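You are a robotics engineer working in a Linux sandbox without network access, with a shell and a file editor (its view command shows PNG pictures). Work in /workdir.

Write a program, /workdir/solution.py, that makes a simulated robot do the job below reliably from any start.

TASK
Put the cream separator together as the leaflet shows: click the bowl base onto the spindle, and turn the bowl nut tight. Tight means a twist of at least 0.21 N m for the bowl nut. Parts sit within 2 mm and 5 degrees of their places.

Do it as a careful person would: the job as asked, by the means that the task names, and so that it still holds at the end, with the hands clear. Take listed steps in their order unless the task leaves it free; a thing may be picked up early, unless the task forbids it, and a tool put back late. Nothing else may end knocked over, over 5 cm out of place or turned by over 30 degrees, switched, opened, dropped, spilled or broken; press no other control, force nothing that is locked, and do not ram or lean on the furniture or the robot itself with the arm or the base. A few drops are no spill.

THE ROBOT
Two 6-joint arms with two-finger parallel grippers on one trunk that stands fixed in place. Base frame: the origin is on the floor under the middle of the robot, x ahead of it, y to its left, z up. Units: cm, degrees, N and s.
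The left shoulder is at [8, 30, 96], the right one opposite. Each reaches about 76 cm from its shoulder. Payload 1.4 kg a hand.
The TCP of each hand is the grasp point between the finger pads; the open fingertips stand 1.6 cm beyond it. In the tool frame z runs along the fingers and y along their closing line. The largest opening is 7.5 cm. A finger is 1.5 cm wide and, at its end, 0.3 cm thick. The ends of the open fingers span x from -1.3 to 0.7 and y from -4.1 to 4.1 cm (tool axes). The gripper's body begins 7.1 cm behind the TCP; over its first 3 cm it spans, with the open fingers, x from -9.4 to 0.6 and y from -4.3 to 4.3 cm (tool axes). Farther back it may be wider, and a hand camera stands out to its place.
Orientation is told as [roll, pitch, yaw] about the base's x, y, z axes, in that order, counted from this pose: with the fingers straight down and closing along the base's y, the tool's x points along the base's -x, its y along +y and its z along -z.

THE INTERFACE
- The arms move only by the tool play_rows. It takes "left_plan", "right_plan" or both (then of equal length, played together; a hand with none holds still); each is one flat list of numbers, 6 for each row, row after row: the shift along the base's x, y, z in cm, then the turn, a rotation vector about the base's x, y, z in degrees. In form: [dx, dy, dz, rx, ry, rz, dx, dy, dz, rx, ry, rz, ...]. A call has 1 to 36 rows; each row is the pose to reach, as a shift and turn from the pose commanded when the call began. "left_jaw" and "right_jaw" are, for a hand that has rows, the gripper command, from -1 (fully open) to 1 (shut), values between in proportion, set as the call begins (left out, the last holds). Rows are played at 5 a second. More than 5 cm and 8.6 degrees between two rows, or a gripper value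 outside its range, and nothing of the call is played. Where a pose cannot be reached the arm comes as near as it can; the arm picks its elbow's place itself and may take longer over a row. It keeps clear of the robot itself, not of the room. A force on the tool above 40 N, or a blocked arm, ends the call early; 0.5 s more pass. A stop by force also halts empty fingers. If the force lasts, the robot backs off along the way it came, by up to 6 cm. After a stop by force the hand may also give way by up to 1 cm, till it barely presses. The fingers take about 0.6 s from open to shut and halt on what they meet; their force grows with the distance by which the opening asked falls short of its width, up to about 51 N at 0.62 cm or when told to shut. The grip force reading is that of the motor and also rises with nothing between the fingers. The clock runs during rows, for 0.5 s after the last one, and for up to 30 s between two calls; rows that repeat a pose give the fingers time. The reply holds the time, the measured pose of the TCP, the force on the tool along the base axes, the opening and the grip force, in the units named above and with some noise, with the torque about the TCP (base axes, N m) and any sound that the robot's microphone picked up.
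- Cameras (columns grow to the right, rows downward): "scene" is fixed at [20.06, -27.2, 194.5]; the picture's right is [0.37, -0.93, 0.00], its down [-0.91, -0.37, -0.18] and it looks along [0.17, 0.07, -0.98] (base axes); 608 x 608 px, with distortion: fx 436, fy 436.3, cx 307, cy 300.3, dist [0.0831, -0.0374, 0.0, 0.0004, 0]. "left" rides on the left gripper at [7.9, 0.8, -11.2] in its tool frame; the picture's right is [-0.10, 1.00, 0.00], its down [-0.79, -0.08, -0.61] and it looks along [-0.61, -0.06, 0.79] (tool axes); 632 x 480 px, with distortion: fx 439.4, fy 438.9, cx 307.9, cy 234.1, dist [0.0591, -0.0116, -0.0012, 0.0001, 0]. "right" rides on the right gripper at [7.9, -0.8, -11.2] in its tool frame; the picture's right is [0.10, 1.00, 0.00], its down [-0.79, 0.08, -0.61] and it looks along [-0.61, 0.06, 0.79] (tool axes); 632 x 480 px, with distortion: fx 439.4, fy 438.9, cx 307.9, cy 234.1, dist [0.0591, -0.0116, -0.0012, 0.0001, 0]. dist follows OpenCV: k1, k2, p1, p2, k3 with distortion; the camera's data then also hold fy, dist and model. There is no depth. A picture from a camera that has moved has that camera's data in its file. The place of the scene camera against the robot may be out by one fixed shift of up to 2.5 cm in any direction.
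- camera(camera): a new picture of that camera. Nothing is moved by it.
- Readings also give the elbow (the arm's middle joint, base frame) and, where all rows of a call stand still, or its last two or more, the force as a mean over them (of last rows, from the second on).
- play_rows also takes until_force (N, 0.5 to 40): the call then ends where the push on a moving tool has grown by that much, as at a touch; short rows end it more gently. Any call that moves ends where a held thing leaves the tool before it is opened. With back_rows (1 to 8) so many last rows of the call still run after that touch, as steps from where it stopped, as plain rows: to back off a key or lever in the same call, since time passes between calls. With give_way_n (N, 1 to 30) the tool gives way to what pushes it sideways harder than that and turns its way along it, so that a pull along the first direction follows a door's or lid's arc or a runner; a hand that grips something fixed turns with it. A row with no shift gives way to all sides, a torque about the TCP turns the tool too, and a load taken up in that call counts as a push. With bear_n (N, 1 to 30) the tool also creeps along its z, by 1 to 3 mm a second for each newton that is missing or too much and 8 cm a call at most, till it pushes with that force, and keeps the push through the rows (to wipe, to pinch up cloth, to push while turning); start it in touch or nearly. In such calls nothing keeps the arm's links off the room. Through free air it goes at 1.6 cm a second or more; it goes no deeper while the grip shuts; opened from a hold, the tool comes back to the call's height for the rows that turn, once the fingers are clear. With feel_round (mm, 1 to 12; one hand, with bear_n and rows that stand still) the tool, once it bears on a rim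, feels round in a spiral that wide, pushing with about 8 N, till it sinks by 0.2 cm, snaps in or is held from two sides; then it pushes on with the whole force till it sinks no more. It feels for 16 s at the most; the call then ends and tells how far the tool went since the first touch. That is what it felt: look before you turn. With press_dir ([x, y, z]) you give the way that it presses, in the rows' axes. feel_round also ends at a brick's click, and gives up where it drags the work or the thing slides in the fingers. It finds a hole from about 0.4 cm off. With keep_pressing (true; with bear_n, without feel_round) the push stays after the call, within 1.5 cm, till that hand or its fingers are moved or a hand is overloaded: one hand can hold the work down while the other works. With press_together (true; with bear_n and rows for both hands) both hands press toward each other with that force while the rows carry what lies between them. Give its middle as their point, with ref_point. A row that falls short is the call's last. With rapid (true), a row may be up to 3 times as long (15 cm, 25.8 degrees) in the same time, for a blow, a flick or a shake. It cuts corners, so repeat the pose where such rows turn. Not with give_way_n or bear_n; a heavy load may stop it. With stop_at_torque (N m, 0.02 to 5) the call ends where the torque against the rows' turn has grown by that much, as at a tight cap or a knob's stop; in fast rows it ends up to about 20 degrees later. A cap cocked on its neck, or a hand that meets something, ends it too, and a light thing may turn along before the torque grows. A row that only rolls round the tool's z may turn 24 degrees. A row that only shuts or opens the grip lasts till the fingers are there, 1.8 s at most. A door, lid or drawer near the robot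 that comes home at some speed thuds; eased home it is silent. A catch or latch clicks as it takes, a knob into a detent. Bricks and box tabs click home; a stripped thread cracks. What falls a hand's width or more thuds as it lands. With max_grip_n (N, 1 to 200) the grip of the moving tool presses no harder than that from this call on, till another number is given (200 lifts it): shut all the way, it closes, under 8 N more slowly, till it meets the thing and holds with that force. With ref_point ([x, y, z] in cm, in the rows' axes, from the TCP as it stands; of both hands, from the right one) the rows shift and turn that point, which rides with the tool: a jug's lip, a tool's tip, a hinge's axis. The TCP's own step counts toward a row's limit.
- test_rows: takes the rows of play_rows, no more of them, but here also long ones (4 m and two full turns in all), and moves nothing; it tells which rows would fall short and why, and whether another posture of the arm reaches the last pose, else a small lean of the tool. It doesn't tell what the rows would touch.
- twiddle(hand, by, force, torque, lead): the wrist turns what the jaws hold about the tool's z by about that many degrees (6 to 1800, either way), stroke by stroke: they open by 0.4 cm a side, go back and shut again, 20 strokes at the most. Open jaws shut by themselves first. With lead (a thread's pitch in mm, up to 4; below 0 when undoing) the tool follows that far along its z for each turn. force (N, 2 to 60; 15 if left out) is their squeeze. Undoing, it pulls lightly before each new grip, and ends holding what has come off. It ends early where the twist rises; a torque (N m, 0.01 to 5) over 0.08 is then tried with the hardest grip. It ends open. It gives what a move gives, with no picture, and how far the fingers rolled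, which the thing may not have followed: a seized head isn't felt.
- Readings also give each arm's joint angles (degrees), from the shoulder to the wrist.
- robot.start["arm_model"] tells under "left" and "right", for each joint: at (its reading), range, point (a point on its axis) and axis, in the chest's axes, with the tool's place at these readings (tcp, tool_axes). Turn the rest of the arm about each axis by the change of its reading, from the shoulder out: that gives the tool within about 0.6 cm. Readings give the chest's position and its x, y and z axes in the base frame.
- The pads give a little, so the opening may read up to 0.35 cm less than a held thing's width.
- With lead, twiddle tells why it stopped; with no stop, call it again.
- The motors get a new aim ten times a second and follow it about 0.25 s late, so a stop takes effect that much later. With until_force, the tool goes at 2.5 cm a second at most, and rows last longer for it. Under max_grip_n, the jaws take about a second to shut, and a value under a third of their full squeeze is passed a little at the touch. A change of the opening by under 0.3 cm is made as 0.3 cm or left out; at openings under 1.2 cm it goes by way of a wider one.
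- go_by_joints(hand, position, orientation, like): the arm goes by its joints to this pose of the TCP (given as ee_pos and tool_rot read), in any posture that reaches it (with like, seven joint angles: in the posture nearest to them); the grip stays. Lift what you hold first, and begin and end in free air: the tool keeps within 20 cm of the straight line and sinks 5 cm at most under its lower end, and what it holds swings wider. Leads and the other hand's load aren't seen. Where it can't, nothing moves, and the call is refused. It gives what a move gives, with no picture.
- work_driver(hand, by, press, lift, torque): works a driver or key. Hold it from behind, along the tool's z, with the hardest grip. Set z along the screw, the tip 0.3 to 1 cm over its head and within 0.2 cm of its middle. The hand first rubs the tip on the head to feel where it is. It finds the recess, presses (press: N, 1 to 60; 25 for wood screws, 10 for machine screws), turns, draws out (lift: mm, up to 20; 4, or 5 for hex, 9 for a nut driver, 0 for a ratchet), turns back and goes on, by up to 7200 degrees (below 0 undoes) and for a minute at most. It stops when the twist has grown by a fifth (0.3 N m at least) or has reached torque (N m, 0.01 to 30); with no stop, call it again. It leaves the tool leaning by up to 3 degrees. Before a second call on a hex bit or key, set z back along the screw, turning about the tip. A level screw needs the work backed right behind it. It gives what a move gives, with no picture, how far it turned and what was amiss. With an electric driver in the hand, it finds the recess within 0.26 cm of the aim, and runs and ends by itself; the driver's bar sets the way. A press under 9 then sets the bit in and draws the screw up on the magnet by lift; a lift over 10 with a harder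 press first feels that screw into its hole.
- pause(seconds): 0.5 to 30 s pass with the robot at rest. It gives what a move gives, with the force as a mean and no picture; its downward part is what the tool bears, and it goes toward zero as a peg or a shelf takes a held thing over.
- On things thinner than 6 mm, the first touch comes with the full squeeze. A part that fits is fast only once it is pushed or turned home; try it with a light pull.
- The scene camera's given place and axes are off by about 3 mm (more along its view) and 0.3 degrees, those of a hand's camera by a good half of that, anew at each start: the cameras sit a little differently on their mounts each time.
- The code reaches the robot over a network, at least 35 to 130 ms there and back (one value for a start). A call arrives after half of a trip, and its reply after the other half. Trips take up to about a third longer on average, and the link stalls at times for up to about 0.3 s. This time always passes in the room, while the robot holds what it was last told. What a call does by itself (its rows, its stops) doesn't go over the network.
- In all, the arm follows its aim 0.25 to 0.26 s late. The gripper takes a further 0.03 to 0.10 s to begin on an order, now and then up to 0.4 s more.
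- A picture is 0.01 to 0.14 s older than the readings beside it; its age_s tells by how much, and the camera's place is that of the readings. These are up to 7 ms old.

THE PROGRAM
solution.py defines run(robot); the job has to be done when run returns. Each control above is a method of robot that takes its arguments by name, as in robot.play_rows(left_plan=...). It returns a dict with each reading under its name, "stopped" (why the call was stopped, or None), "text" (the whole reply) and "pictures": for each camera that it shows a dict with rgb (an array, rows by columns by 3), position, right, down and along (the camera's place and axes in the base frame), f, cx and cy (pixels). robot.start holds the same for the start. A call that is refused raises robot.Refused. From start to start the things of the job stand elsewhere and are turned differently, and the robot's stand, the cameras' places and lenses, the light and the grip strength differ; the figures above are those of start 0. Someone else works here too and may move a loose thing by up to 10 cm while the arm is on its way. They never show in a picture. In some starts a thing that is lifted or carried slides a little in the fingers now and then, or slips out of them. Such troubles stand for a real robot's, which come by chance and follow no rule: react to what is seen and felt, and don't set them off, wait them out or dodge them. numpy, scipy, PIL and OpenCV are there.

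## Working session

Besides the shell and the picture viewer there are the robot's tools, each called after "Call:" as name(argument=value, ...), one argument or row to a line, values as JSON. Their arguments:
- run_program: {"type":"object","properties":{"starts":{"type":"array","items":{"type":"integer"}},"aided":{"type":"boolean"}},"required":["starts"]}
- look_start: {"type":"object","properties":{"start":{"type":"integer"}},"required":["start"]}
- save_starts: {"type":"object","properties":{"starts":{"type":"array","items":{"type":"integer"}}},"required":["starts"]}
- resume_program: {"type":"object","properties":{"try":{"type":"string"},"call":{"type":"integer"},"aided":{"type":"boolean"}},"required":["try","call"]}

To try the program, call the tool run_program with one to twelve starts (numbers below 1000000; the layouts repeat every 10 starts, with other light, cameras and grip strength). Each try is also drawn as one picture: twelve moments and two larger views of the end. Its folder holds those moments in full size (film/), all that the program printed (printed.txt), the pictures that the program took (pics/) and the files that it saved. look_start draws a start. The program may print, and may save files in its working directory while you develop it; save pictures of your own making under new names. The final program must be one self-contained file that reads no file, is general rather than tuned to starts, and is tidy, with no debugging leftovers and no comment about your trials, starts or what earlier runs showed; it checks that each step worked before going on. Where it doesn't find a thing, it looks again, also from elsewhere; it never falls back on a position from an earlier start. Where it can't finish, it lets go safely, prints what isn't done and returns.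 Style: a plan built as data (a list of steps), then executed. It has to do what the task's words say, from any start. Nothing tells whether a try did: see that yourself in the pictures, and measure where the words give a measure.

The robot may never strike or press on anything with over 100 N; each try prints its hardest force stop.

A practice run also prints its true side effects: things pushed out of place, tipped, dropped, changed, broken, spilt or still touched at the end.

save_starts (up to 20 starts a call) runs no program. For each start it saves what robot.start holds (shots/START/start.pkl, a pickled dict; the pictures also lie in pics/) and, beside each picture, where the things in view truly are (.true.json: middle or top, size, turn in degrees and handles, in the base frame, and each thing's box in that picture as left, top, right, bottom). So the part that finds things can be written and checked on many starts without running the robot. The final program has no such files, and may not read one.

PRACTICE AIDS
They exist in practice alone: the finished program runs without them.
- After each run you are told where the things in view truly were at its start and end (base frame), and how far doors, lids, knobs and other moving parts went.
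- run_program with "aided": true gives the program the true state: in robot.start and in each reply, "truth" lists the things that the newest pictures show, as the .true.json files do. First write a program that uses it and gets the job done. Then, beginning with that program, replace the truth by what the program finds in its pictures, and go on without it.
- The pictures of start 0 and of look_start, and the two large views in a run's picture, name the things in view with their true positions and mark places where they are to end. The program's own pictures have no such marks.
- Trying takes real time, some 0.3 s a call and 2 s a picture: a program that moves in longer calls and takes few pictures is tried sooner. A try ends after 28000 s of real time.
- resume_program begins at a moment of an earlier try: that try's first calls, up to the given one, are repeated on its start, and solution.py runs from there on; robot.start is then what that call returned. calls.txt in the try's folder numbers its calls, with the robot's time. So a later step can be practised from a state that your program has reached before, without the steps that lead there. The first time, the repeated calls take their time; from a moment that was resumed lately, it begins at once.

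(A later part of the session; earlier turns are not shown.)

```bash
cd /workdir; cat src/f_plan.py; cat src/d_arm.py
```

```text
# ---------------------------------------------------------------- grips, sites and routes

@dataclass
class Grip:
    """How a part is held."""
    width: float            # of what lies between the pads
    low: float              # the fingers' lowest corner above the part's foot
    depth: float            # where along the fingers the part touches them
    aside: float = 0        # from the part's axis to the wall that is pinched
    gap: float = 0.9        # beside each finger on the way in
    slack: float = 0.45     # beside each finger when it lets go
    force: float = 200
    pitch: float = 40       # the tool's lean that suits best
    swing: float = 0        # and its yaw, from the line out of the shoulder
    sag: float = 0          # how far the part's weight bends it toward the fingers, unknown to the joints

    def opening(self, room):
        return min(self.width + 2 * room, FULL_OPENING)

    def headroom(self, part):
        """How far the tool rises from the part to be clear of it."""
        return max(part.shape.height - self.low + 1.5, 3.0)

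    def tool(self, place, yaw, pitch, side=0):
        """The tool's pose on a part whose foot is at the place."""
        axes = pitched(place, yaw, pitch)[:3, :3]
        shift = axes @ [-0.1, side * self.aside, -self.depth]
        shift[2] = self.low - axes[2] @ [FINGER_BACK, 0, 1.6]
        return frame(axes, place + shift)


GRIPS = {
    "bowl base": Grip(1.6, 4.5, 0, pitch=30),
    "bowl seal": Grip(.39, -.15, 1.2, aside=2.945, gap=.65, slack=.3, force=15, pitch=55),
    "milk distributor": Grip(2.36, 2.6, .3),
    "cone disc": Grip(4.96, -.75, .6, force=15),
    "top disc": Grip(3.08, 1.45, .8),
    "bowl hood": Grip(6.26, 2.2, .3),
    "bowl nut": Grip(3.18, .32, 1, slack=.7),
    "bowl guard": Grip(.36, 3.9, .7, aside=4.86, gap=.7, slack=.55),
    "skim spout": Grip(.28, 1.05, .9, aside=5.33, gap=.6, slack=.55),
    "cream spout": Grip(.28, 1.05, .9, aside=5.33, gap=.6, slack=.55),
    "float chamber": Grip(6.3, 2.3, .5),
    "milk float": Grip(1.4, 1.1, 1, gap=.7, slack=.3, force=25, pitch=35),
    "milk tank": Grip(.42, 4.0, .2, aside=6.69, gap=.8, slack=.6, pitch=30, sag=.11),
    "tank stopper": Grip(2.22, 6.0, .7, pitch=45),
}
SEAL_PUSH = Grip(5.6, .5, .9, gap=0)                # a fingertip on either side of the seal
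SEAL_SQUEEZE = Grip(6.36, -.2, .7, gap=.6)          # round the seal and the flange under it
STOPPER_PUSH = Grip(.6, 8.1, 1.1, gap=0, pitch=50)  # both fingertips on its knob
SPOUT_HOOK = Grip(1.5, 1.35, 5.4, gap=0, pitch=55)  # both fingertips behind a spout's near wall


@dataclass
class Site:
    """A place for a part, counted from another thing."""
    anchor: Thing
    height: float               # of the part's foot above the table
    hover: float                # the height above that from which it is lowered
    mouth: float = 0            # the height above it at which it first has to fit
    drop: float = 0             # the height above it at which the fingers have to let go
    within: float = 0.25        # how closely it has to be lined up
    offset: tuple = (0, 0)
    yaw: float = 0

    @property
    def stand(self):
        return None if self.anchor.kind in PARTS else self.anchor

    @property
    def place(self):
        return np.append(self.anchor.place[:2] + self.offset, TABLE + self.height)


@dataclass
class Leg:
    """One arm's move of a part to a site."""
    grip: Grip
    arm: Arm
    pitch: float
    side: int
    heading: float              # the tool's yaw less the part's
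    site: Site
    yaw: float                  # the part's at the site
    cost: float

    def tool(self, height, out=0, left=0):
        """The tool's pose that has the part at a height above the site, and so far outward and to the left of it."""
        shift = spin(UP * self.arm.azimuth(self.site.place)) @ [out, left - self.side * self.grip.sag, height]
        return upright(self.site.place + shift, self.yaw) @ np.linalg.inv(self.arm.hold)


def stand_site(stand, kind):
    height = STANDS[kind][1]
    top = stand.shape.height - height
    return Site(stand, height, top + 0.9, top, within=0.07 if kind == "tank stopper" else 0.14)


def table_site(anchor, place):
    return Site(anchor, 0, 2.5, offset=(place - anchor.place)[:2])


def clearance(spheres, bodies):
    """How far each set of spheres keeps from the table and the bodies."""
    points, radii = spheres[..., :3], spheres[..., 3]
    gaps = points[..., 2] - TABLE
    for shape, pose in bodies:
        near = points[..., 2] - radii < pose[2, 3] + shape.height + 3
        near &= np.hypot(points[..., 0] - pose[0, 3], points[..., 1] - pose[1, 3]) - radii < shape.span + 3
        if near.any():
            gaps[near] = np.minimum(gaps[near], shape.clearance(within(pose, points[near])))
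    return (gaps - radii).min(-1)


def has_room(world, part, poses):
    """Whether the part keeps clear of the others at all these poses on the table."""
    tips = spheres_at(carry(raised(poses, 0.6), part.shape.hull()), 0.0)
    return clearance(tips, world.bodies(part)).min() > 0.55


def holds(world, part, grip, pose, rise, room, leeway=15):
    """The ways to hold a part at a pose, with a rise above it free: {way: (cost, heading)}.

    A way is an arm, a pitch within the leeway, a side and, for a part that is not round, the heading.
    """
    place, yaw = pose[:3, 3], bearing(pose[:, 0])
    bodies = [(other.shape, other.pose) for other in world.standing() if other is not part] + [(part.shape, pose)]
    pitches, found = [pitch for pitch in range(20, 75, 5) if abs(pitch - grip.pitch) <= leeway], {}
    for arm in [arm for arm in world.arms if arm.distance(place) < 80]:
        swing = 65 if part.shape.blocks else 45
        headings = [h for h in range(-180, 180, 10) if abs(wrap(yaw + h - arm.azimuth(place) - grip.swing)) < swing]
        ways = np.array(list(itertools.product(pitches, (1, -1) if grip.aside else (0,), headings)))
        tools = np.array([grip.tool(place, yaw + heading, pitch, side) for pitch, side, heading in ways])
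        joints, reached = arm.reaches(np.stack([raised(tools, h) for h in (0, rise / 2, rise + 2.5)], 1))
        ways, tools, joints = (values[reached.all(1)] for values in (ways, tools, joints))
        if not len(ways):
            continue
        fingers = clearance(arm.finger_spheres(joints[:, 0], grip.opening(room)), bodies)
        body = clearance(arm.body_spheres(joints), bodies).min(1)
        for (pitch, side, heading), tool, angles, finger_gap, body_gap in zip(ways, tools, joints, fingers, body):
            swung = wrap(yaw + heading - arm.azimuth(tool[:3, 3]) - grip.swing)
            cramp = max(0, angles[:, 2].max() - 135, 46 - angles[:, 2].min())
            cost = (((pitch - grip.pitch) / 15) ** 2 + (swung / 30) ** 2 + (cramp / 10) ** 2 + 4 * max(0, 0.5 - finger_gap)
                    + max(0, 2.5 - body_gap) + part.failures.count((arm, pitch)))
            way = (arm, pitch, side, heading if part.shape.blocks else None)
            if finger_gap > 0.03 and body_gap > 0.4 and cost < found.get(way, (math.inf,))[0]:
                found[way] = (cost, heading)
    return found


def best_hold(world, part, grip, pose):
    """The arm, the tool's yaw and the pitch that suit best to work on a part where it is."""
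    ways = holds(world, part, grip, pose, 2.5, grip.gap)
    if not ways:
        raise Trouble(f"no hand gets at the {part.kind}")
    (arm, pitch, _, _), (_, heading) = min(ways.items(), key=lambda way: way[1][0])
    return arm, bearing(pose[:, 0]) + heading, pitch


def best_leg(grip, starts, ends, site, yaw):
    """The cheapest leg between the holds at two places, or None."""
    legs = [Leg(grip, *way[:3], starts[way][1], site, yaw + ends[way][1] - starts[way][1], starts[way][0] + ends[way][0])
            for way in starts if way in ends]
    return min(legs, key=lambda leg: leg.cost, default=None)


def empty_stands(world, part):
    """The sites on empty stands of a part's kind that both arms reach best."""
    taken = [other.stand for other in world.standing()]
    stands = world.standing(STANDS[part.kind][0]) if part.kind in STANDS else []
    empty = [stand for stand in stands if stand.seen and stand not in taken]
    empty.sort(key=lambda stand: max(arm.distance(stand.place) for arm in world.arms))
    return [stand_site(stand, part.kind) for stand in empty[:3]]


def empty_spots(world, part):
    """The roomiest sites on the table that both arms reach."""
    others = [(other.shape, other.pose) for other in world.standing() if other is not part]
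    spots = np.array([(world.front + x, y, TABLE + 30) for x in range(2, 25, 2) for y in range(-50, 20, 2)])
    angles = np.linspace(0, 2 * math.pi, 16, False)
    disc = np.vstack([turned((part.shape.radius * share, -29.4), angles) for share in (0.5, 1)])
    gaps = np.min([shape.clearance(within(pose, spots[:, None] + disc)).min(1) for shape, pose in others], 0)
    far = np.max([arm.distance(spots) for arm in world.arms], 0)
    merit = np.where(gaps > 1.2, np.minimum(gaps, 5) - 0.5 * np.maximum(far - 56, 0), -math.inf)
    sites = []
    while len(sites) < 3 and merit.max() > -math.inf:
        spot = spots[merit.argmax()]
        sites.append(table_site(world.drive, spot))
        merit[length(spots - spot) < 7] = -math.inf
    return sites


def plan_leg(world, part, seat, leeway):
    """The next leg of a part's way to its seat: straight there, or to a resting site for another grip."""
    grip = GRIPS[part.kind]
    if grip.low < 0 and part.place[2] < TABLE + 1:
        grip = replace(grip, low=.06, depth=.9)
    rise = grip.headroom(part)
    starts = holds(world, part, grip, part.pose, max(rise, world.lift_for(part, part.place)), grip.gap, leeway)
    ends = holds(world, part, grip, upright(seat.place + seat.drop * UP, seat.yaw),
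                 max(seat.hover - seat.drop, rise - 2.5), grip.slack, leeway)
    direct = best_leg(grip, starts, ends, seat, seat.yaw)
    choices = [(direct.cost, direct)] if direct else []
    for site in (empty_stands(world, part) or empty_spots(world, part)) if starts else ():
        if choices and min(cost for cost, _ in choices) < 4.5:
            break
        for yaw in range(-180, 180, 30) if part.shape.blocks else (0,):
            pose = upright(site.place, yaw)
            if site.height or has_room(world, part, pose):
                middles = holds(world, part, grip, pose, max(site.hover, rise), grip.gap, leeway)
                first, second = best_leg(grip, starts, middles, site, yaw), best_leg(grip, middles, ends, seat, 0)
                if first and second:
                    choices.append((first.cost + second.cost + 3, first))
    log("  plan", part.kind, part.place, len(starts), len(ends), "direct", direct and round(direct.cost, 1), [round(c, 1) for c, _ in choices])  # DEV
    return min(choices, key=lambda choice: choice[0])[1] if choices else None


def viewpoint(world, part, place):
    """The arm and the joints for the best view of a place where a part may be, or None."""
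    ways = np.array(list(itertools.product((0, -30, 30), (0, 15, 30), (20, 25, 30, 36))))
    bodies, views = world.bodies(), []
    for arm in world.arms:
        axes = np.array([pitched(place, arm.azimuth(place) + swing, pitch)[:3, :3] for swing, pitch, _ in ways])
        ahead = arm.mount[:3, 3] + np.outer(ways[:, 2], [-0.37, 0, 0.93])
        tools = frame(axes, place - (axes @ ahead[..., None])[..., 0])
        joints, reached = arm.reaches(tools)
        free = reached & (clearance(arm.spheres(joints), bodies) > 3)
        for way, tool, angles in zip(ways[free], tools[free], joints[free]):
            hidden = not in_sight(place[None] + UP, (tool @ arm.mount)[:3, 3], world.bodies(part))[0]
            views.append((np.abs(way) @ [0.1, 0.3, 1] + 30 * hidden, arm, angles))
    return min(views, key=lambda view: view[0])[1:] if views else None


def route(world, arm, goal):
    """Joint stations from where the arm is to a goal that keep the arm and its load clear of everything."""
    def via(joints, height, reach=math.inf, swing=0):
        pose = arm.pose(joints + swing * np.eye(6)[0])
        pose[2, 3] = max(pose[2, 3], height)
        out = (pose[:3, 3] - arm.chain.pivots[0]) * [1, 1, 0]
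        pose[:3, 3] -= out * max(0, 1 - reach / length(out))
        return arm.chain.solve(pose @ np.linalg.inv(arm.fingers), joints, arm.flaws)[0]

    def candidates():
        yield [start, goal]
        for swing, height in itertools.product((0, 6, -6), range(84, 117, 4)):
            up, over = via(start, height, swing=swing), via(goal, height)
            yield [start, up, over, goal]
            for reach in () if swing else (44, 35):
                yield [start, up, via(start, height, reach), via(goal, height, reach), over, goal]

    def shortfalls(stations):
        """By how much a way lacks the room that is wished for, and the room that is needed."""
        path = np.vstack([start, arm.ramp(stations, 2.0)])
        gaps = clearance(arm.spheres(path), bodies)
        gone = np.append(0, np.cumsum(length(np.diff(arm.pose(path)[:, :3, 3], axis=0))))
        wished = np.minimum(gaps[0] + 0.2 * gone, gaps[-1] + 0.2 * (gone[-1] - gone))
        return (np.minimum(wished, 2.5) - gaps).max(), (np.minimum(wished - 0.5, 0.4) - gaps).max()

    start, bodies, tried = arm.wish, world.bodies(arm.load) + [(TRUNK, upright(UP * TABLE))], []
    for stations in candidates():
        lack, harm = shortfalls(stations)
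        if harm <= 0:
            tried.append((lack, stations))
        if lack < 0.15:
            break
    if not tried:
        raise Trouble("there is no free way for the arm")
    log("  route", len(tried), min(lack for lack, _ in tried))  # DEV
    return min(tried, key=lambda attempt: attempt[0])[1]


# ---------------------------------------------------------------- the arms

class Belief:
    """One Gaussian over everything uncertain: the arms' flaws, the scene camera's and the things' places."""

    def __init__(self):
        self.mean, self.cov = np.zeros(0), np.zeros((0, 0))

    def add(self, mean, cov):
        cells = np.arange(len(mean)) + len(self.mean)
        self.mean, self.cov = np.append(self.mean, mean), np.pad(self.cov, (0, len(mean)))
        self.cov[np.ix_(cells, cells)] = cov
        return cells

    def copy(self):
        return self.mean.copy(), self.cov.copy()

    def blur(self, cells, spread, keep=1.0):
        self.mean[cells] *= keep
        self.cov[cells] *= keep
        self.cov[:, cells] *= keep
        self.cov[cells, cells] += np.square(spread)

    def set(self, cells, mean, spread, like=None):
        """Gives cells a new value that is as sure as other cells are, less a spread of its own."""
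        self.cov[cells] = 0 if like is None else self.cov[like]
        self.cov[:, cells] = 0 if like is None else self.cov[:, like]
        self.mean[cells] = mean
        self.blur(cells, spread)
< truncated lines 301-400 >
...       # the share of that lag which a joint's reading hides
STIFFNESS = np.array([80, 80, 80, 10, 10, 10])      # N m for a radian
SIDEWAYS = [0, 4, 5]                                # the joints that rest while the tool goes up or down
FULL_OPENING = 7.5
# A finger in the tool frame, with y counted from its pad: its outline as the hand's camera sees it ...
FINGER_LINES = [[(.71, 2.37, -5), (.70, .74, -1.1), (.70, .26, 1.6), (.69, 0, 1.59)],
                [(-.44, 0, 1.6), (-1.73, 0, .12), (-3.66, 0, -2.8)]]
# ... and its sections: z, least x and thickness. Its greatest x is the same all along.
FINGER_SECTIONS = np.array([(1.6, -.5, .28), (0, -2, .55), (-1.1, -3.1, .75), (-2.8, -4.8, 1.45), (-4.6, -9, 2.2),
                            (-6.2, -9, 2.6)])
FINGER_BACK = 0.7


def finger_points(opening, heights, across):
    """Points round both fingers' sections at heights along the tool's z: finger, height, point, xyz."""
    back, thickness = (np.interp(heights, FINGER_SECTIONS[::-1, 0], FINGER_SECTIONS[::-1, i]) for i in (1, 2))
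    corners = [np.stack(np.broadcast_arrays(x, opening / 2 + y, heights), -1)
               for x in np.linspace(FINGER_BACK, back, across) for y in (0, thickness)]
    return np.stack(corners, 1) * np.array([[1, 1, 1], [1, -1, 1]])[:, None, None]


def spheres_at(points, radii):
    return np.concatenate([points, np.broadcast_to(radii, points.shape[:-1])[..., None]], -1)


class Stopped(Trouble):
    """A move that the robot ended early."""


class Arm:
    """One arm with its camera. Poses are true ones, as far as the belief knows the arm's flaws."""

    def __init__(self, robot, side, belief):
        self.robot, self.side, self.belief = robot, side, belief
        self.chain = Chain(robot.start, side)
        self.cells = belief.add(np.zeros(54), self.chain.doubt())
        self.joints = self.chain.home
        self.aim = self.chain.solve(self.told(robot.start), self.joints)[0]
        self.wish, self.looked = self.aim, self.aim
        self.read(robot.start)
        self.mount = np.linalg.inv(self.told(robot.start)) @ Picture(robot.start["pictures"][side]).pose
        self.fingers, self.finger_fits = np.eye(4), []
        self.ways, self.bias = np.zeros((2, 6))
        self.load, self.hold = None, None

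    @property
    def flaws(self):
        return self.belief.mean[self.cells]

    @property
    def foot(self):
        """The point of the tool that has to be in place: the foot of its load, or else the TCP."""
        return self.hold[:3, 3] if self.load else np.zeros(3)

    def told(self, reading):
        axes = Rotation.from_euler("xyz", reading[self.side + "_tool_rot"], degrees=True).as_matrix()
        return frame(axes @ FINGERS_DOWN, reading[self.side + "_ee_pos"])

    def read(self, reading):
        joints = self.chain.solve(self.told(reading), self.joints)[0]
        self.joints = joints - PLAY * np.clip(self.aim - joints, -0.35, 0.35)
        self.opening, self.reading = reading[self.side + "_gripper_width"], reading

    def pose(self, joints=None):
        return self.chain.pose(self.joints if joints is None else joints, self.flaws) @ self.fingers

    def azimuth(self, place):
        return bearing(place - self.chain.pivots[0])

    def distance(self, place):
        return length((place - self.chain.pivots[0])[..., :2])

    def solve(self, poses):
        seed = np.tile([0., 30, 80, 30, 90, 0], poses.shape[:-2] + (1,))
        away = poses[..., :3, 3] - self.chain.pivots[0]
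        seed[..., 0] = np.degrees(np.arctan2(away[..., 1], away[..., 0])) * self.chain.axes[0, 2]
        return self.chain.solve(poses @ np.linalg.inv(self.fingers), seed, self.flaws)

    def reaches(self, poses):
        """The joints for poses, and which of these lie well within the arm's range."""
        joints, short = self.solve(poses)
        room = np.minimum(joints - self.chain.limits[:, 0], self.chain.limits[:, 1] - joints).min(-1)
        return joints, (short < 0.02) & (room > 6)

    # The camera

    def camera_pose(self):
        return self.chain.pose(self.joints, self.flaws) @ self.mount

    def camera_rates(self):
        return self.chain.flaw_rates(self.joints, self.flaws)

    def snap(self):
        """A new picture, with the gripper marked in it."""
        picture = Picture(self.robot.camera(camera=self.side)["pictures"][self.side])
        keep = math.exp(-length(self.joints - self.looked) / 25)
        self.belief.blur(self.cells[42:48], DRIFT * math.sqrt(1.3 - keep ** 2), keep)
        self.belief.blur(self.cells[5:6], 0.08)
        self.looked = self.joints
        picture.pose = self.mount
        if self.load is None and len(self.finger_fits) < 6:
            self.find_fingers(picture)
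        for finger in carry(self.fingers, finger_points(self.opening, FINGER_SECTIONS[:, 0], 2)):
            for pair in zip(finger, finger[1:]):
                picture.cover(np.vstack(pair), 3)
        rail = np.array([[FINGER_BACK, y, z] for y in (-7, 7) for z in (-6.0, -9.5)])
        picture.cover(carry(self.fingers, rail), 4)
        picture.pose = self.camera_pose()
        return picture

    def find_fingers(self, picture):
        """Measures where the fingers truly are before the camera."""
        rows = []
        for line, side in itertools.product(FINGER_LINES, (1, -1)):
            ends = (np.array(line) + [0, self.opening / 2, 0]) * [1, side, 1]
            for start, end in zip(ends, ends[1:]):
                count = max(3, int(length(end - start) / 0.12))
                places = start + np.outer((np.arange(count) + 0.5) / count, end - start)
                rows.append(np.stack(np.broadcast_arrays(places, end - start), 1))
        outline, firmness = np.concatenate(rows), np.diag(1 / np.square([.2, .2, .2, .05, .05, .05]))
        pose = self.fingers
        for reach in (12, 9, 6, 4, 3, 2, 2):
            info, draw, share = picture.pull(placed(outline, pose), reach, pose[:3, 3])
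            pose = nudged(pose, np.linalg.solve(info + firmness, draw - firmness @ step_between(np.eye(4), pose)))
        if share > 0.55:
            self.finger_fits.append(step_between(np.eye(4), pose))
            self.fingers = nudged(np.eye(4), np.median(self.finger_fits, 0))

    def finger_spheres(self, joints, opening):
        """Spheres (x, y, z, radius) that hold the fingers, for each set of joint angles."""
        points = finger_points(opening, np.r_[1.6:-1.5:-.5, -2:-6.3:-.7], 8).reshape(-1, 3)
        return spheres_at(carry(self.pose(joints), points), 0.02 * (1.6 - points[:, 2]))

    def body_spheres(self, joints):
        """Spheres that hold the palm, the camera on its rod, the wrist and the forearm."""
        palm = [(x, y, -7.2, 1.0) for x in np.arange(-8.6, 0.1, 1.2) for y in np.arange(-4.8, 4.9, 1.2)]
        wrist = [(-4.4, 0, z, 5.5) for z in (-12.5, -16, -20, -24)]
        rod = [(*(self.mount[:3, 3] * [share, share, 1]), 1.2) for share in (0, .2, .4, .6, .8)]
        hand = np.vstack([palm, wrist, rod, [*self.mount[:3, 3], 2.4]])
        pivots = self.chain.hinges(self.chain.links(joints, self.flaws))[0]
        forearm = np.linspace(pivots[..., 2, :], pivots[..., 3, :], 7, axis=-2)
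        return np.concatenate([spheres_at(carry(self.pose(joints), hand[:, :3]), hand[:, 3]), spheres_at(forearm, 5.0)], -2)

    def spheres(self, joints):
        """Spheres that hold the arm and its load."""
        parts = [self.finger_spheres(joints, self.opening), self.body_spheres(joints)]
        if self.load:
            parts.append(spheres_at(carry(self.pose(joints) @ self.hold, self.load.shape.hull()), 0.0))
        return np.concatenate(parts, -2)

    # Moves

    def play(self, path, strains=0, **options):
        """Plays rows of joint angles, each sent ahead by the lag that friction will cause."""
        aims = []
        for joints in path:
            self.ways = np.clip(self.ways + (joints - self.wish) / 0.15, -1, 1)
            self.wish = joints
            aims.append(joints + LAG * self.ways + self.bias)
        aims = np.array(aims) + strains
        for first in range(0, len(aims), 36):
            self.send(aims[first:first + 36], **options)

    def send(self, aims, **options):
        rows = step_between(self.chain.pose(self.aim), self.chain.pose(aims))
        try:
            reading = self.robot.play_rows(**{self.side + "_plan": rows.ravel().tolist()}, **options)
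        except self.robot.Refused as refusal:
            self.wish = self.aim
            raise Trouble(f"a move was refused: {refusal}") from refusal
        short = "out of reach" in reading["text"]
        why = reading["stopped"] or short and "a pose was out of reach"
        self.aim = self.chain.solve(self.told(reading), self.joints)[0] if why else aims[-1]
        self.read(reading)
        if why:
            self.wish, self.ways = self.aim, np.zeros(6)
            log("   SHORT" if short else "   ", [line for line in self.reading["text"].splitlines() if "reach" in line])  # DEV
            if short:
                with suppress(self.robot.Refused):
                    self.read(self.robot.go_by_joints(
                        hand=self.side, position=reading[self.side + "_ee_pos"],
                        orientation=reading[self.side + "_tool_rot"], like=reading[self.side + "_joint angles"]))
            raise Stopped(why)

    def ramp(self, stations, pace=3.0):
        """Rows through joint stations, no more than the pace in centimetres apart."""
        rows = []
        for start, end in zip(stations, stations[1:]):
            way = np.abs(end - start) @ length(self.chain.rates((start + end) / 2)[:, :3])
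            turn = np.abs(end - start).sum()
            poses = self.chain.pose(np.linspace(start, end, 2 + int(max(way / 8, turn / 15))))
            steps = step_between(poses[:-1], poses[1:])
            longest = max(length(steps[:, :3]).max(), length(steps[:, 3:]).max() / 2)
            rows += list(np.linspace(start, end, 1 + max(1, math.ceil(longest * len(steps) / pace)))[1:])
        return np.array(rows)

    def run_up(self, pose):
        """The joints from which the tool comes down to a pose with every joint well under way."""
        goal, above = self.solve(raised(pose, np.array([0, 2.5])))[0]
        lead = above - goal
        lead[SIDEWAYS] = -1
        return goal + np.sign(lead) * np.maximum(np.abs(lead), 1.4)

    def station(self, pose, below):
        """The joints for a pose, with the resting ones set for a height below it, as they will not follow."""
        goal, lower = self.solve(raised(pose, np.array([0, -below])))[0]
        goal[SIDEWAYS] = lower[SIDEWAYS]
        return goal

    def miss(self, goal):
        """How far the foot is from where the joints of the goal would put it; height counts less."""
        return length((carry(self.pose(), self.foot) - carry(self.pose(goal), self.foot)) * [1, 1, 0.25])

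    def settle(self, pose, below, within_cm):
        """Comes to a pose from above, again and again, till the foot is truly over its place."""
        goal, start = self.station(pose, below), self.run_up(pose)
        for attempt in range(8):
            self.play(np.vstack([self.ramp([self.wish, start], 1.5), np.linspace(start, goal, 6), goal]))
            error = np.clip(goal - self.joints, -1, 1)
            log("   settle", carry(self.pose(), self.foot) - carry(self.pose(goal), self.foot), "err", error, "bias", self.bias)  # DEV
            if self.miss(goal) < within_cm * (1 + 0.12 * attempt):
                break
            self.learn(error * max(0.8 - 0.2 * attempt, 0.35))

    def learn(self, error):
        self.bias = np.clip(self.bias + error, -1.6, 1.6)

    def slide(self, *goals, pace=0.5):
        """Goes straight up or down through poses, with the resting joints slack."""
        poses = [self.pose(self.wish)]
        for goal in goals:
            way = step_between(poses[-1], goal)
            count = max(2, math.ceil(length(way[:3]) / pace))
            poses += list(nudged(poses[-1], np.outer(np.minimum(np.arange(1, count + 2) / count, 1), way)))
        path = self.solve(np.array(poses[1:]))[0]
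        path[:, SIDEWAYS] = self.wish[SIDEWAYS]
        self.ways[SIDEWAYS] = 0
        self.play(path)

    def offset(self, pose):
        """How far the foot is from where the pose would have it: outward, to the left and up."""
        return (carry(self.pose(), self.foot) - carry(pose, self.foot)) @ spin(UP * self.azimuth(pose[:3, 3]))

    def trim(self, pose, within_cm, height_cm):
        """Bobs straight up and down again till the foot is neither too far out nor too high or low."""
        for attempt in range(6):
            out, _, up = self.offset(pose)
            log("   trim", self.offset(pose), "err", self.wish - self.joints)  # DEV
            if max(abs(out) / within_cm, abs(up) / height_cm) < 1 + 0.15 * attempt:
                break
            error = np.clip(self.wish - self.joints, -1, 1)
            error[SIDEWAYS] = 0
            self.learn(0.4 * error)
            self.slide(raised(pose, 1.5), pose, pace=0.4)

    def jaws(self, opening, force=200, rows=2):
        """Sets the fingers to an opening, pressing no harder than the force."""
        command = float(np.clip(1 - 2 * opening / FULL_OPENING, -1, 1))
        self.send(np.tile(self.aim, (rows, 1)), max_grip_n=force, **{self.side + "_jaw": command})

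    def strain(self, joints, push):
        """How far beyond its place each joint must be aimed for the tool to push down with a force."""
        return -np.degrees(np.degrees(self.chain.rates(joints)[..., 2]) / 100 * push / STIFFNESS)

    def press(self, force, sink=0):
        """Pushes straight down on what the tool touches, up to a force, and eases off where that may have sunk to."""
        rest = self.solve(raised(self.pose(self.wish), -sink))[0]
        strain = self.strain(rest, force)
        count = len(self.ramp([self.wish, rest + strain], 1.8))
        rising, falling = np.linspace(0, 1, count + 1)[1:], np.linspace(1, 0, count // 2 + 2)
        path = np.vstack([self.wish + np.outer(rising, rest - self.wish), np.tile(rest, (len(falling) + 1, 1))])
        with suppress(Stopped):
            self.play(path, np.outer([*rising, *falling, 0], strain))

    def sweep(self, poses, push=0, **options):
        """Goes through poses that lie close together, pushing down on the way."""
        path = self.solve(poses)[0]
        path = np.vstack([self.ramp([self.wish, path[0]], 1.5), path, path[-1], path[-1]])
        pushes = np.full((len(path), 1), float(push))
        pushes[[0, -1]] *= [[0.5], [0]]
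        self.play(path, self.strain(path, pushes), **options)

    def twist(self, point):
        """The torque that the tool meets about an upright axis through a point, against a clockwise turn."""
        lever = (self.pose()[:3, 3] - point) / 100
        return self.reading[self.side + "_torque"][2] + np.cross(lever, self.reading[self.side + "_ft_force"])[2]
```

```bash
cd /workdir; sed -n 1,135p src/d_arm.py
```

```text
# ---------------------------------------------------------------- the arms

class Belief:
    """One Gaussian over everything uncertain: the arms' flaws, the scene camera's and the things' places."""

    def __init__(self):
        self.mean, self.cov = np.zeros(0), np.zeros((0, 0))

    def add(self, mean, cov):
        cells = np.arange(len(mean)) + len(self.mean)
        self.mean, self.cov = np.append(self.mean, mean), np.pad(self.cov, (0, len(mean)))
        self.cov[np.ix_(cells, cells)] = cov
        return cells

    def copy(self):
        return self.mean.copy(), self.cov.copy()

    def blur(self, cells, spread, keep=1.0):
        self.mean[cells] *= keep
        self.cov[cells] *= keep
        self.cov[:, cells] *= keep
        self.cov[cells, cells] += np.square(spread)

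    def set(self, cells, mean, spread, like=None):
        """Gives cells a new value that is as sure as other cells are, less a spread of its own."""
        self.cov[cells] = 0 if like is None else self.cov[like]
        self.cov[:, cells] = 0 if like is None else self.cov[:, like]
        self.mean[cells] = mean
        self.blur(cells, spread)


class Chain:
    """An arm's geometry.

    Its flaws are a shift and turn at each joint and at the tool, a drift of the tool, and how far the
    joints sag under the arm's weight.
    """
    WEIGHTS = ((1, 1.2), (2, 1.0), (3, 0.5), (5, 0.8))

    def __init__(self, start, side):
        model = start["arm_model"][side]
        chest = frame(squared_up(start["chest axes"]), start["chest position"])
        real = [i for i, axis in enumerate(model["axis"]) if any(axis)]
        self.home, self.limits = np.array(model["at"])[real], np.array(model["range"], float)[real]
        self.limits[2, 0] = max(self.limits[2, 0], 22)
        axes = np.array(model["axis"])[real] @ chest[:3, :3].T
        self.axes = axes / length(axes)[:, None]
        self.pivots = carry(chest, np.vstack([np.array(model["point"])[real], model["tcp"]]))
        self.tool = frame(chest[:3, :3] @ squared_up(model["tool_axes"]), self.pivots[6])

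    def doubt(self):
        """The covariance of the flaws before anything is seen."""
        cov = np.diag(np.square([.5, .5, .6, .7, .7, .7] + [.1, .1, .1, .25, .25, .25] * 5
                                + [.15, .15, .15, 1, 1, 1] + list(DRIFT) + [0, .12, .2, .5, .5, 0]))
        for i, axis in enumerate(self.axes):
            cov[6 * i + 3:6 * i + 6, 6 * i + 3:6 * i + 6] += np.outer(axis, axis) * 1.7 ** 2
        return cov

    def links(self, joints, flaws=None):
        """How the pieces before each joint, and the tool, are moved from where they are in the model."""
        def about(turn, pivot, shift=0):
            return frame(turn, pivot - turn @ pivot + shift)

        if flaws is not None:
            joints = joints + flaws[48:] * self.loads(joints)
            bends = flaws[:42].reshape(7, 6)
        turns = spin(self.axes * (joints - self.home)[..., None])
        motion, motions = np.broadcast_to(np.eye(4), joints.shape[:-1] + (4, 4)), []
        for i, pivot in enumerate(self.pivots):
            if flaws is not None:
                motion = motion @ about(spin(bends[i, 3:]), pivot, bends[i, :3])
            motions.append(motion)
            if i < 6:
                motion = motion @ about(turns[..., i, :, :], pivot)
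        return np.stack(motions, -3)

    def hinges(self, links):
        pivots = (links[..., :3, :3] @ self.pivots[..., None])[..., 0] + links[..., :3, 3]
        return pivots, (links[..., :6, :3, :3] @ self.axes[..., None])[..., 0]

    def loads(self, joints):
        """The torque of the arm's weight about each joint, N m."""
        pivots, axes = self.hinges(self.links(joints))
        total = 0
        for i, mass in self.WEIGHTS:
            levers = pivots[..., i:i + 2, :].mean(-2, keepdims=True) - pivots[..., :6, :]
            total = total + (np.cross(levers, -0.098 * mass * UP) * axes).sum(-1) * (np.arange(6) <= i)
        return total

    def pose(self, joints, flaws=None):
        pose = self.links(joints, flaws)[..., 6, :, :] @ self.tool
        return pose if flaws is None else nudged(pose, flaws[42:48])

    def rates(self, joints):
        """The tool's shift and turn for a degree of each joint, one joint to a row."""
        pivots, axes = self.hinges(self.links(joints))
        return np.concatenate([np.radians(np.cross(axes, pivots[..., 6:, :] - pivots[..., :6, :])), axes], -1)

    def flaw_rates(self, joints, flaws):
        """How each flaw shifts and turns the tool about the base's origin, one flaw to a row."""
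        links = self.links(joints, flaws)
        pivots, axes = self.hinges(links)
        rows = []
        for turn, pivot in zip([*links[:, :3, :3], np.eye(3)], [*pivots, pivots[6]]):
            rows += [np.c_[turn.T, np.zeros((3, 3))], np.c_[np.radians(np.cross(pivot, turn.T)), turn.T]]
        rows.append(np.c_[np.radians(np.cross(pivots[:6], axes)), axes] * self.loads(joints)[:, None])
        return np.vstack(rows)

    def solve(self, poses, seed, flaws=None):
        """The joints for tool poses, and how far short they fall."""
        joints = np.broadcast_to(seed, poses.shape[:-2] + (6,)).astype(float)
        weight = np.array([1, 1, 1, .35, .35, .35])
        for _ in range(25):
            miss = step_between(self.pose(joints, flaws), poses) * weight
            if length(miss).max() < 1e-3:
                break
            rates = self.rates(joints) * weight
            normal = rates @ np.swapaxes(rates, -1, -2) + 1e-4 * np.eye(6)
            step = np.linalg.solve(normal, rates @ miss[..., None])[..., 0]
            held = (joints <= self.limits[:, 0]) & (step < 0) | (joints >= self.limits[:, 1]) & (step > 0)
            step = np.linalg.solve(normal + 1e3 * held[..., None] * np.eye(6), rates @ miss[..., None])[..., 0]
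            step /= np.maximum(np.abs(step).max(-1, keepdims=True) / 25, 1)
            joints = np.clip(joints + step, *self.limits.T)
        return joints, length(miss)


DRIFT = np.array([.05, .05, .05, .1, .1, .1])
LAG = np.array([.46, .81, .31, .39, .40, .33])      # degrees by which friction keeps each joint behind
PLAY = np.array([.6, 0, 0, 0, 0, 0])                # the share of that lag which a joint's reading hides
STIFFNESS = np.array([80, 80, 80, 10, 10, 10])      # N m for a radian
SIDEWAYS = [0, 4, 5]                                # the joints that rest while the tool goes up or down
FULL_OPENING = 7.5
# A finger in the tool frame, with y counted from its pad: its outline as the hand's camera sees it ...
FINGER_LINES = [[(.71, 2.37, -5), (.70, .74, -1.1), (.70, .26, 1.6), (.69, 0, 1.59)],
                [(-.44, 0, 1.6), (-1.73, 0, .12), (-3.66, 0, -2.8)]]
```

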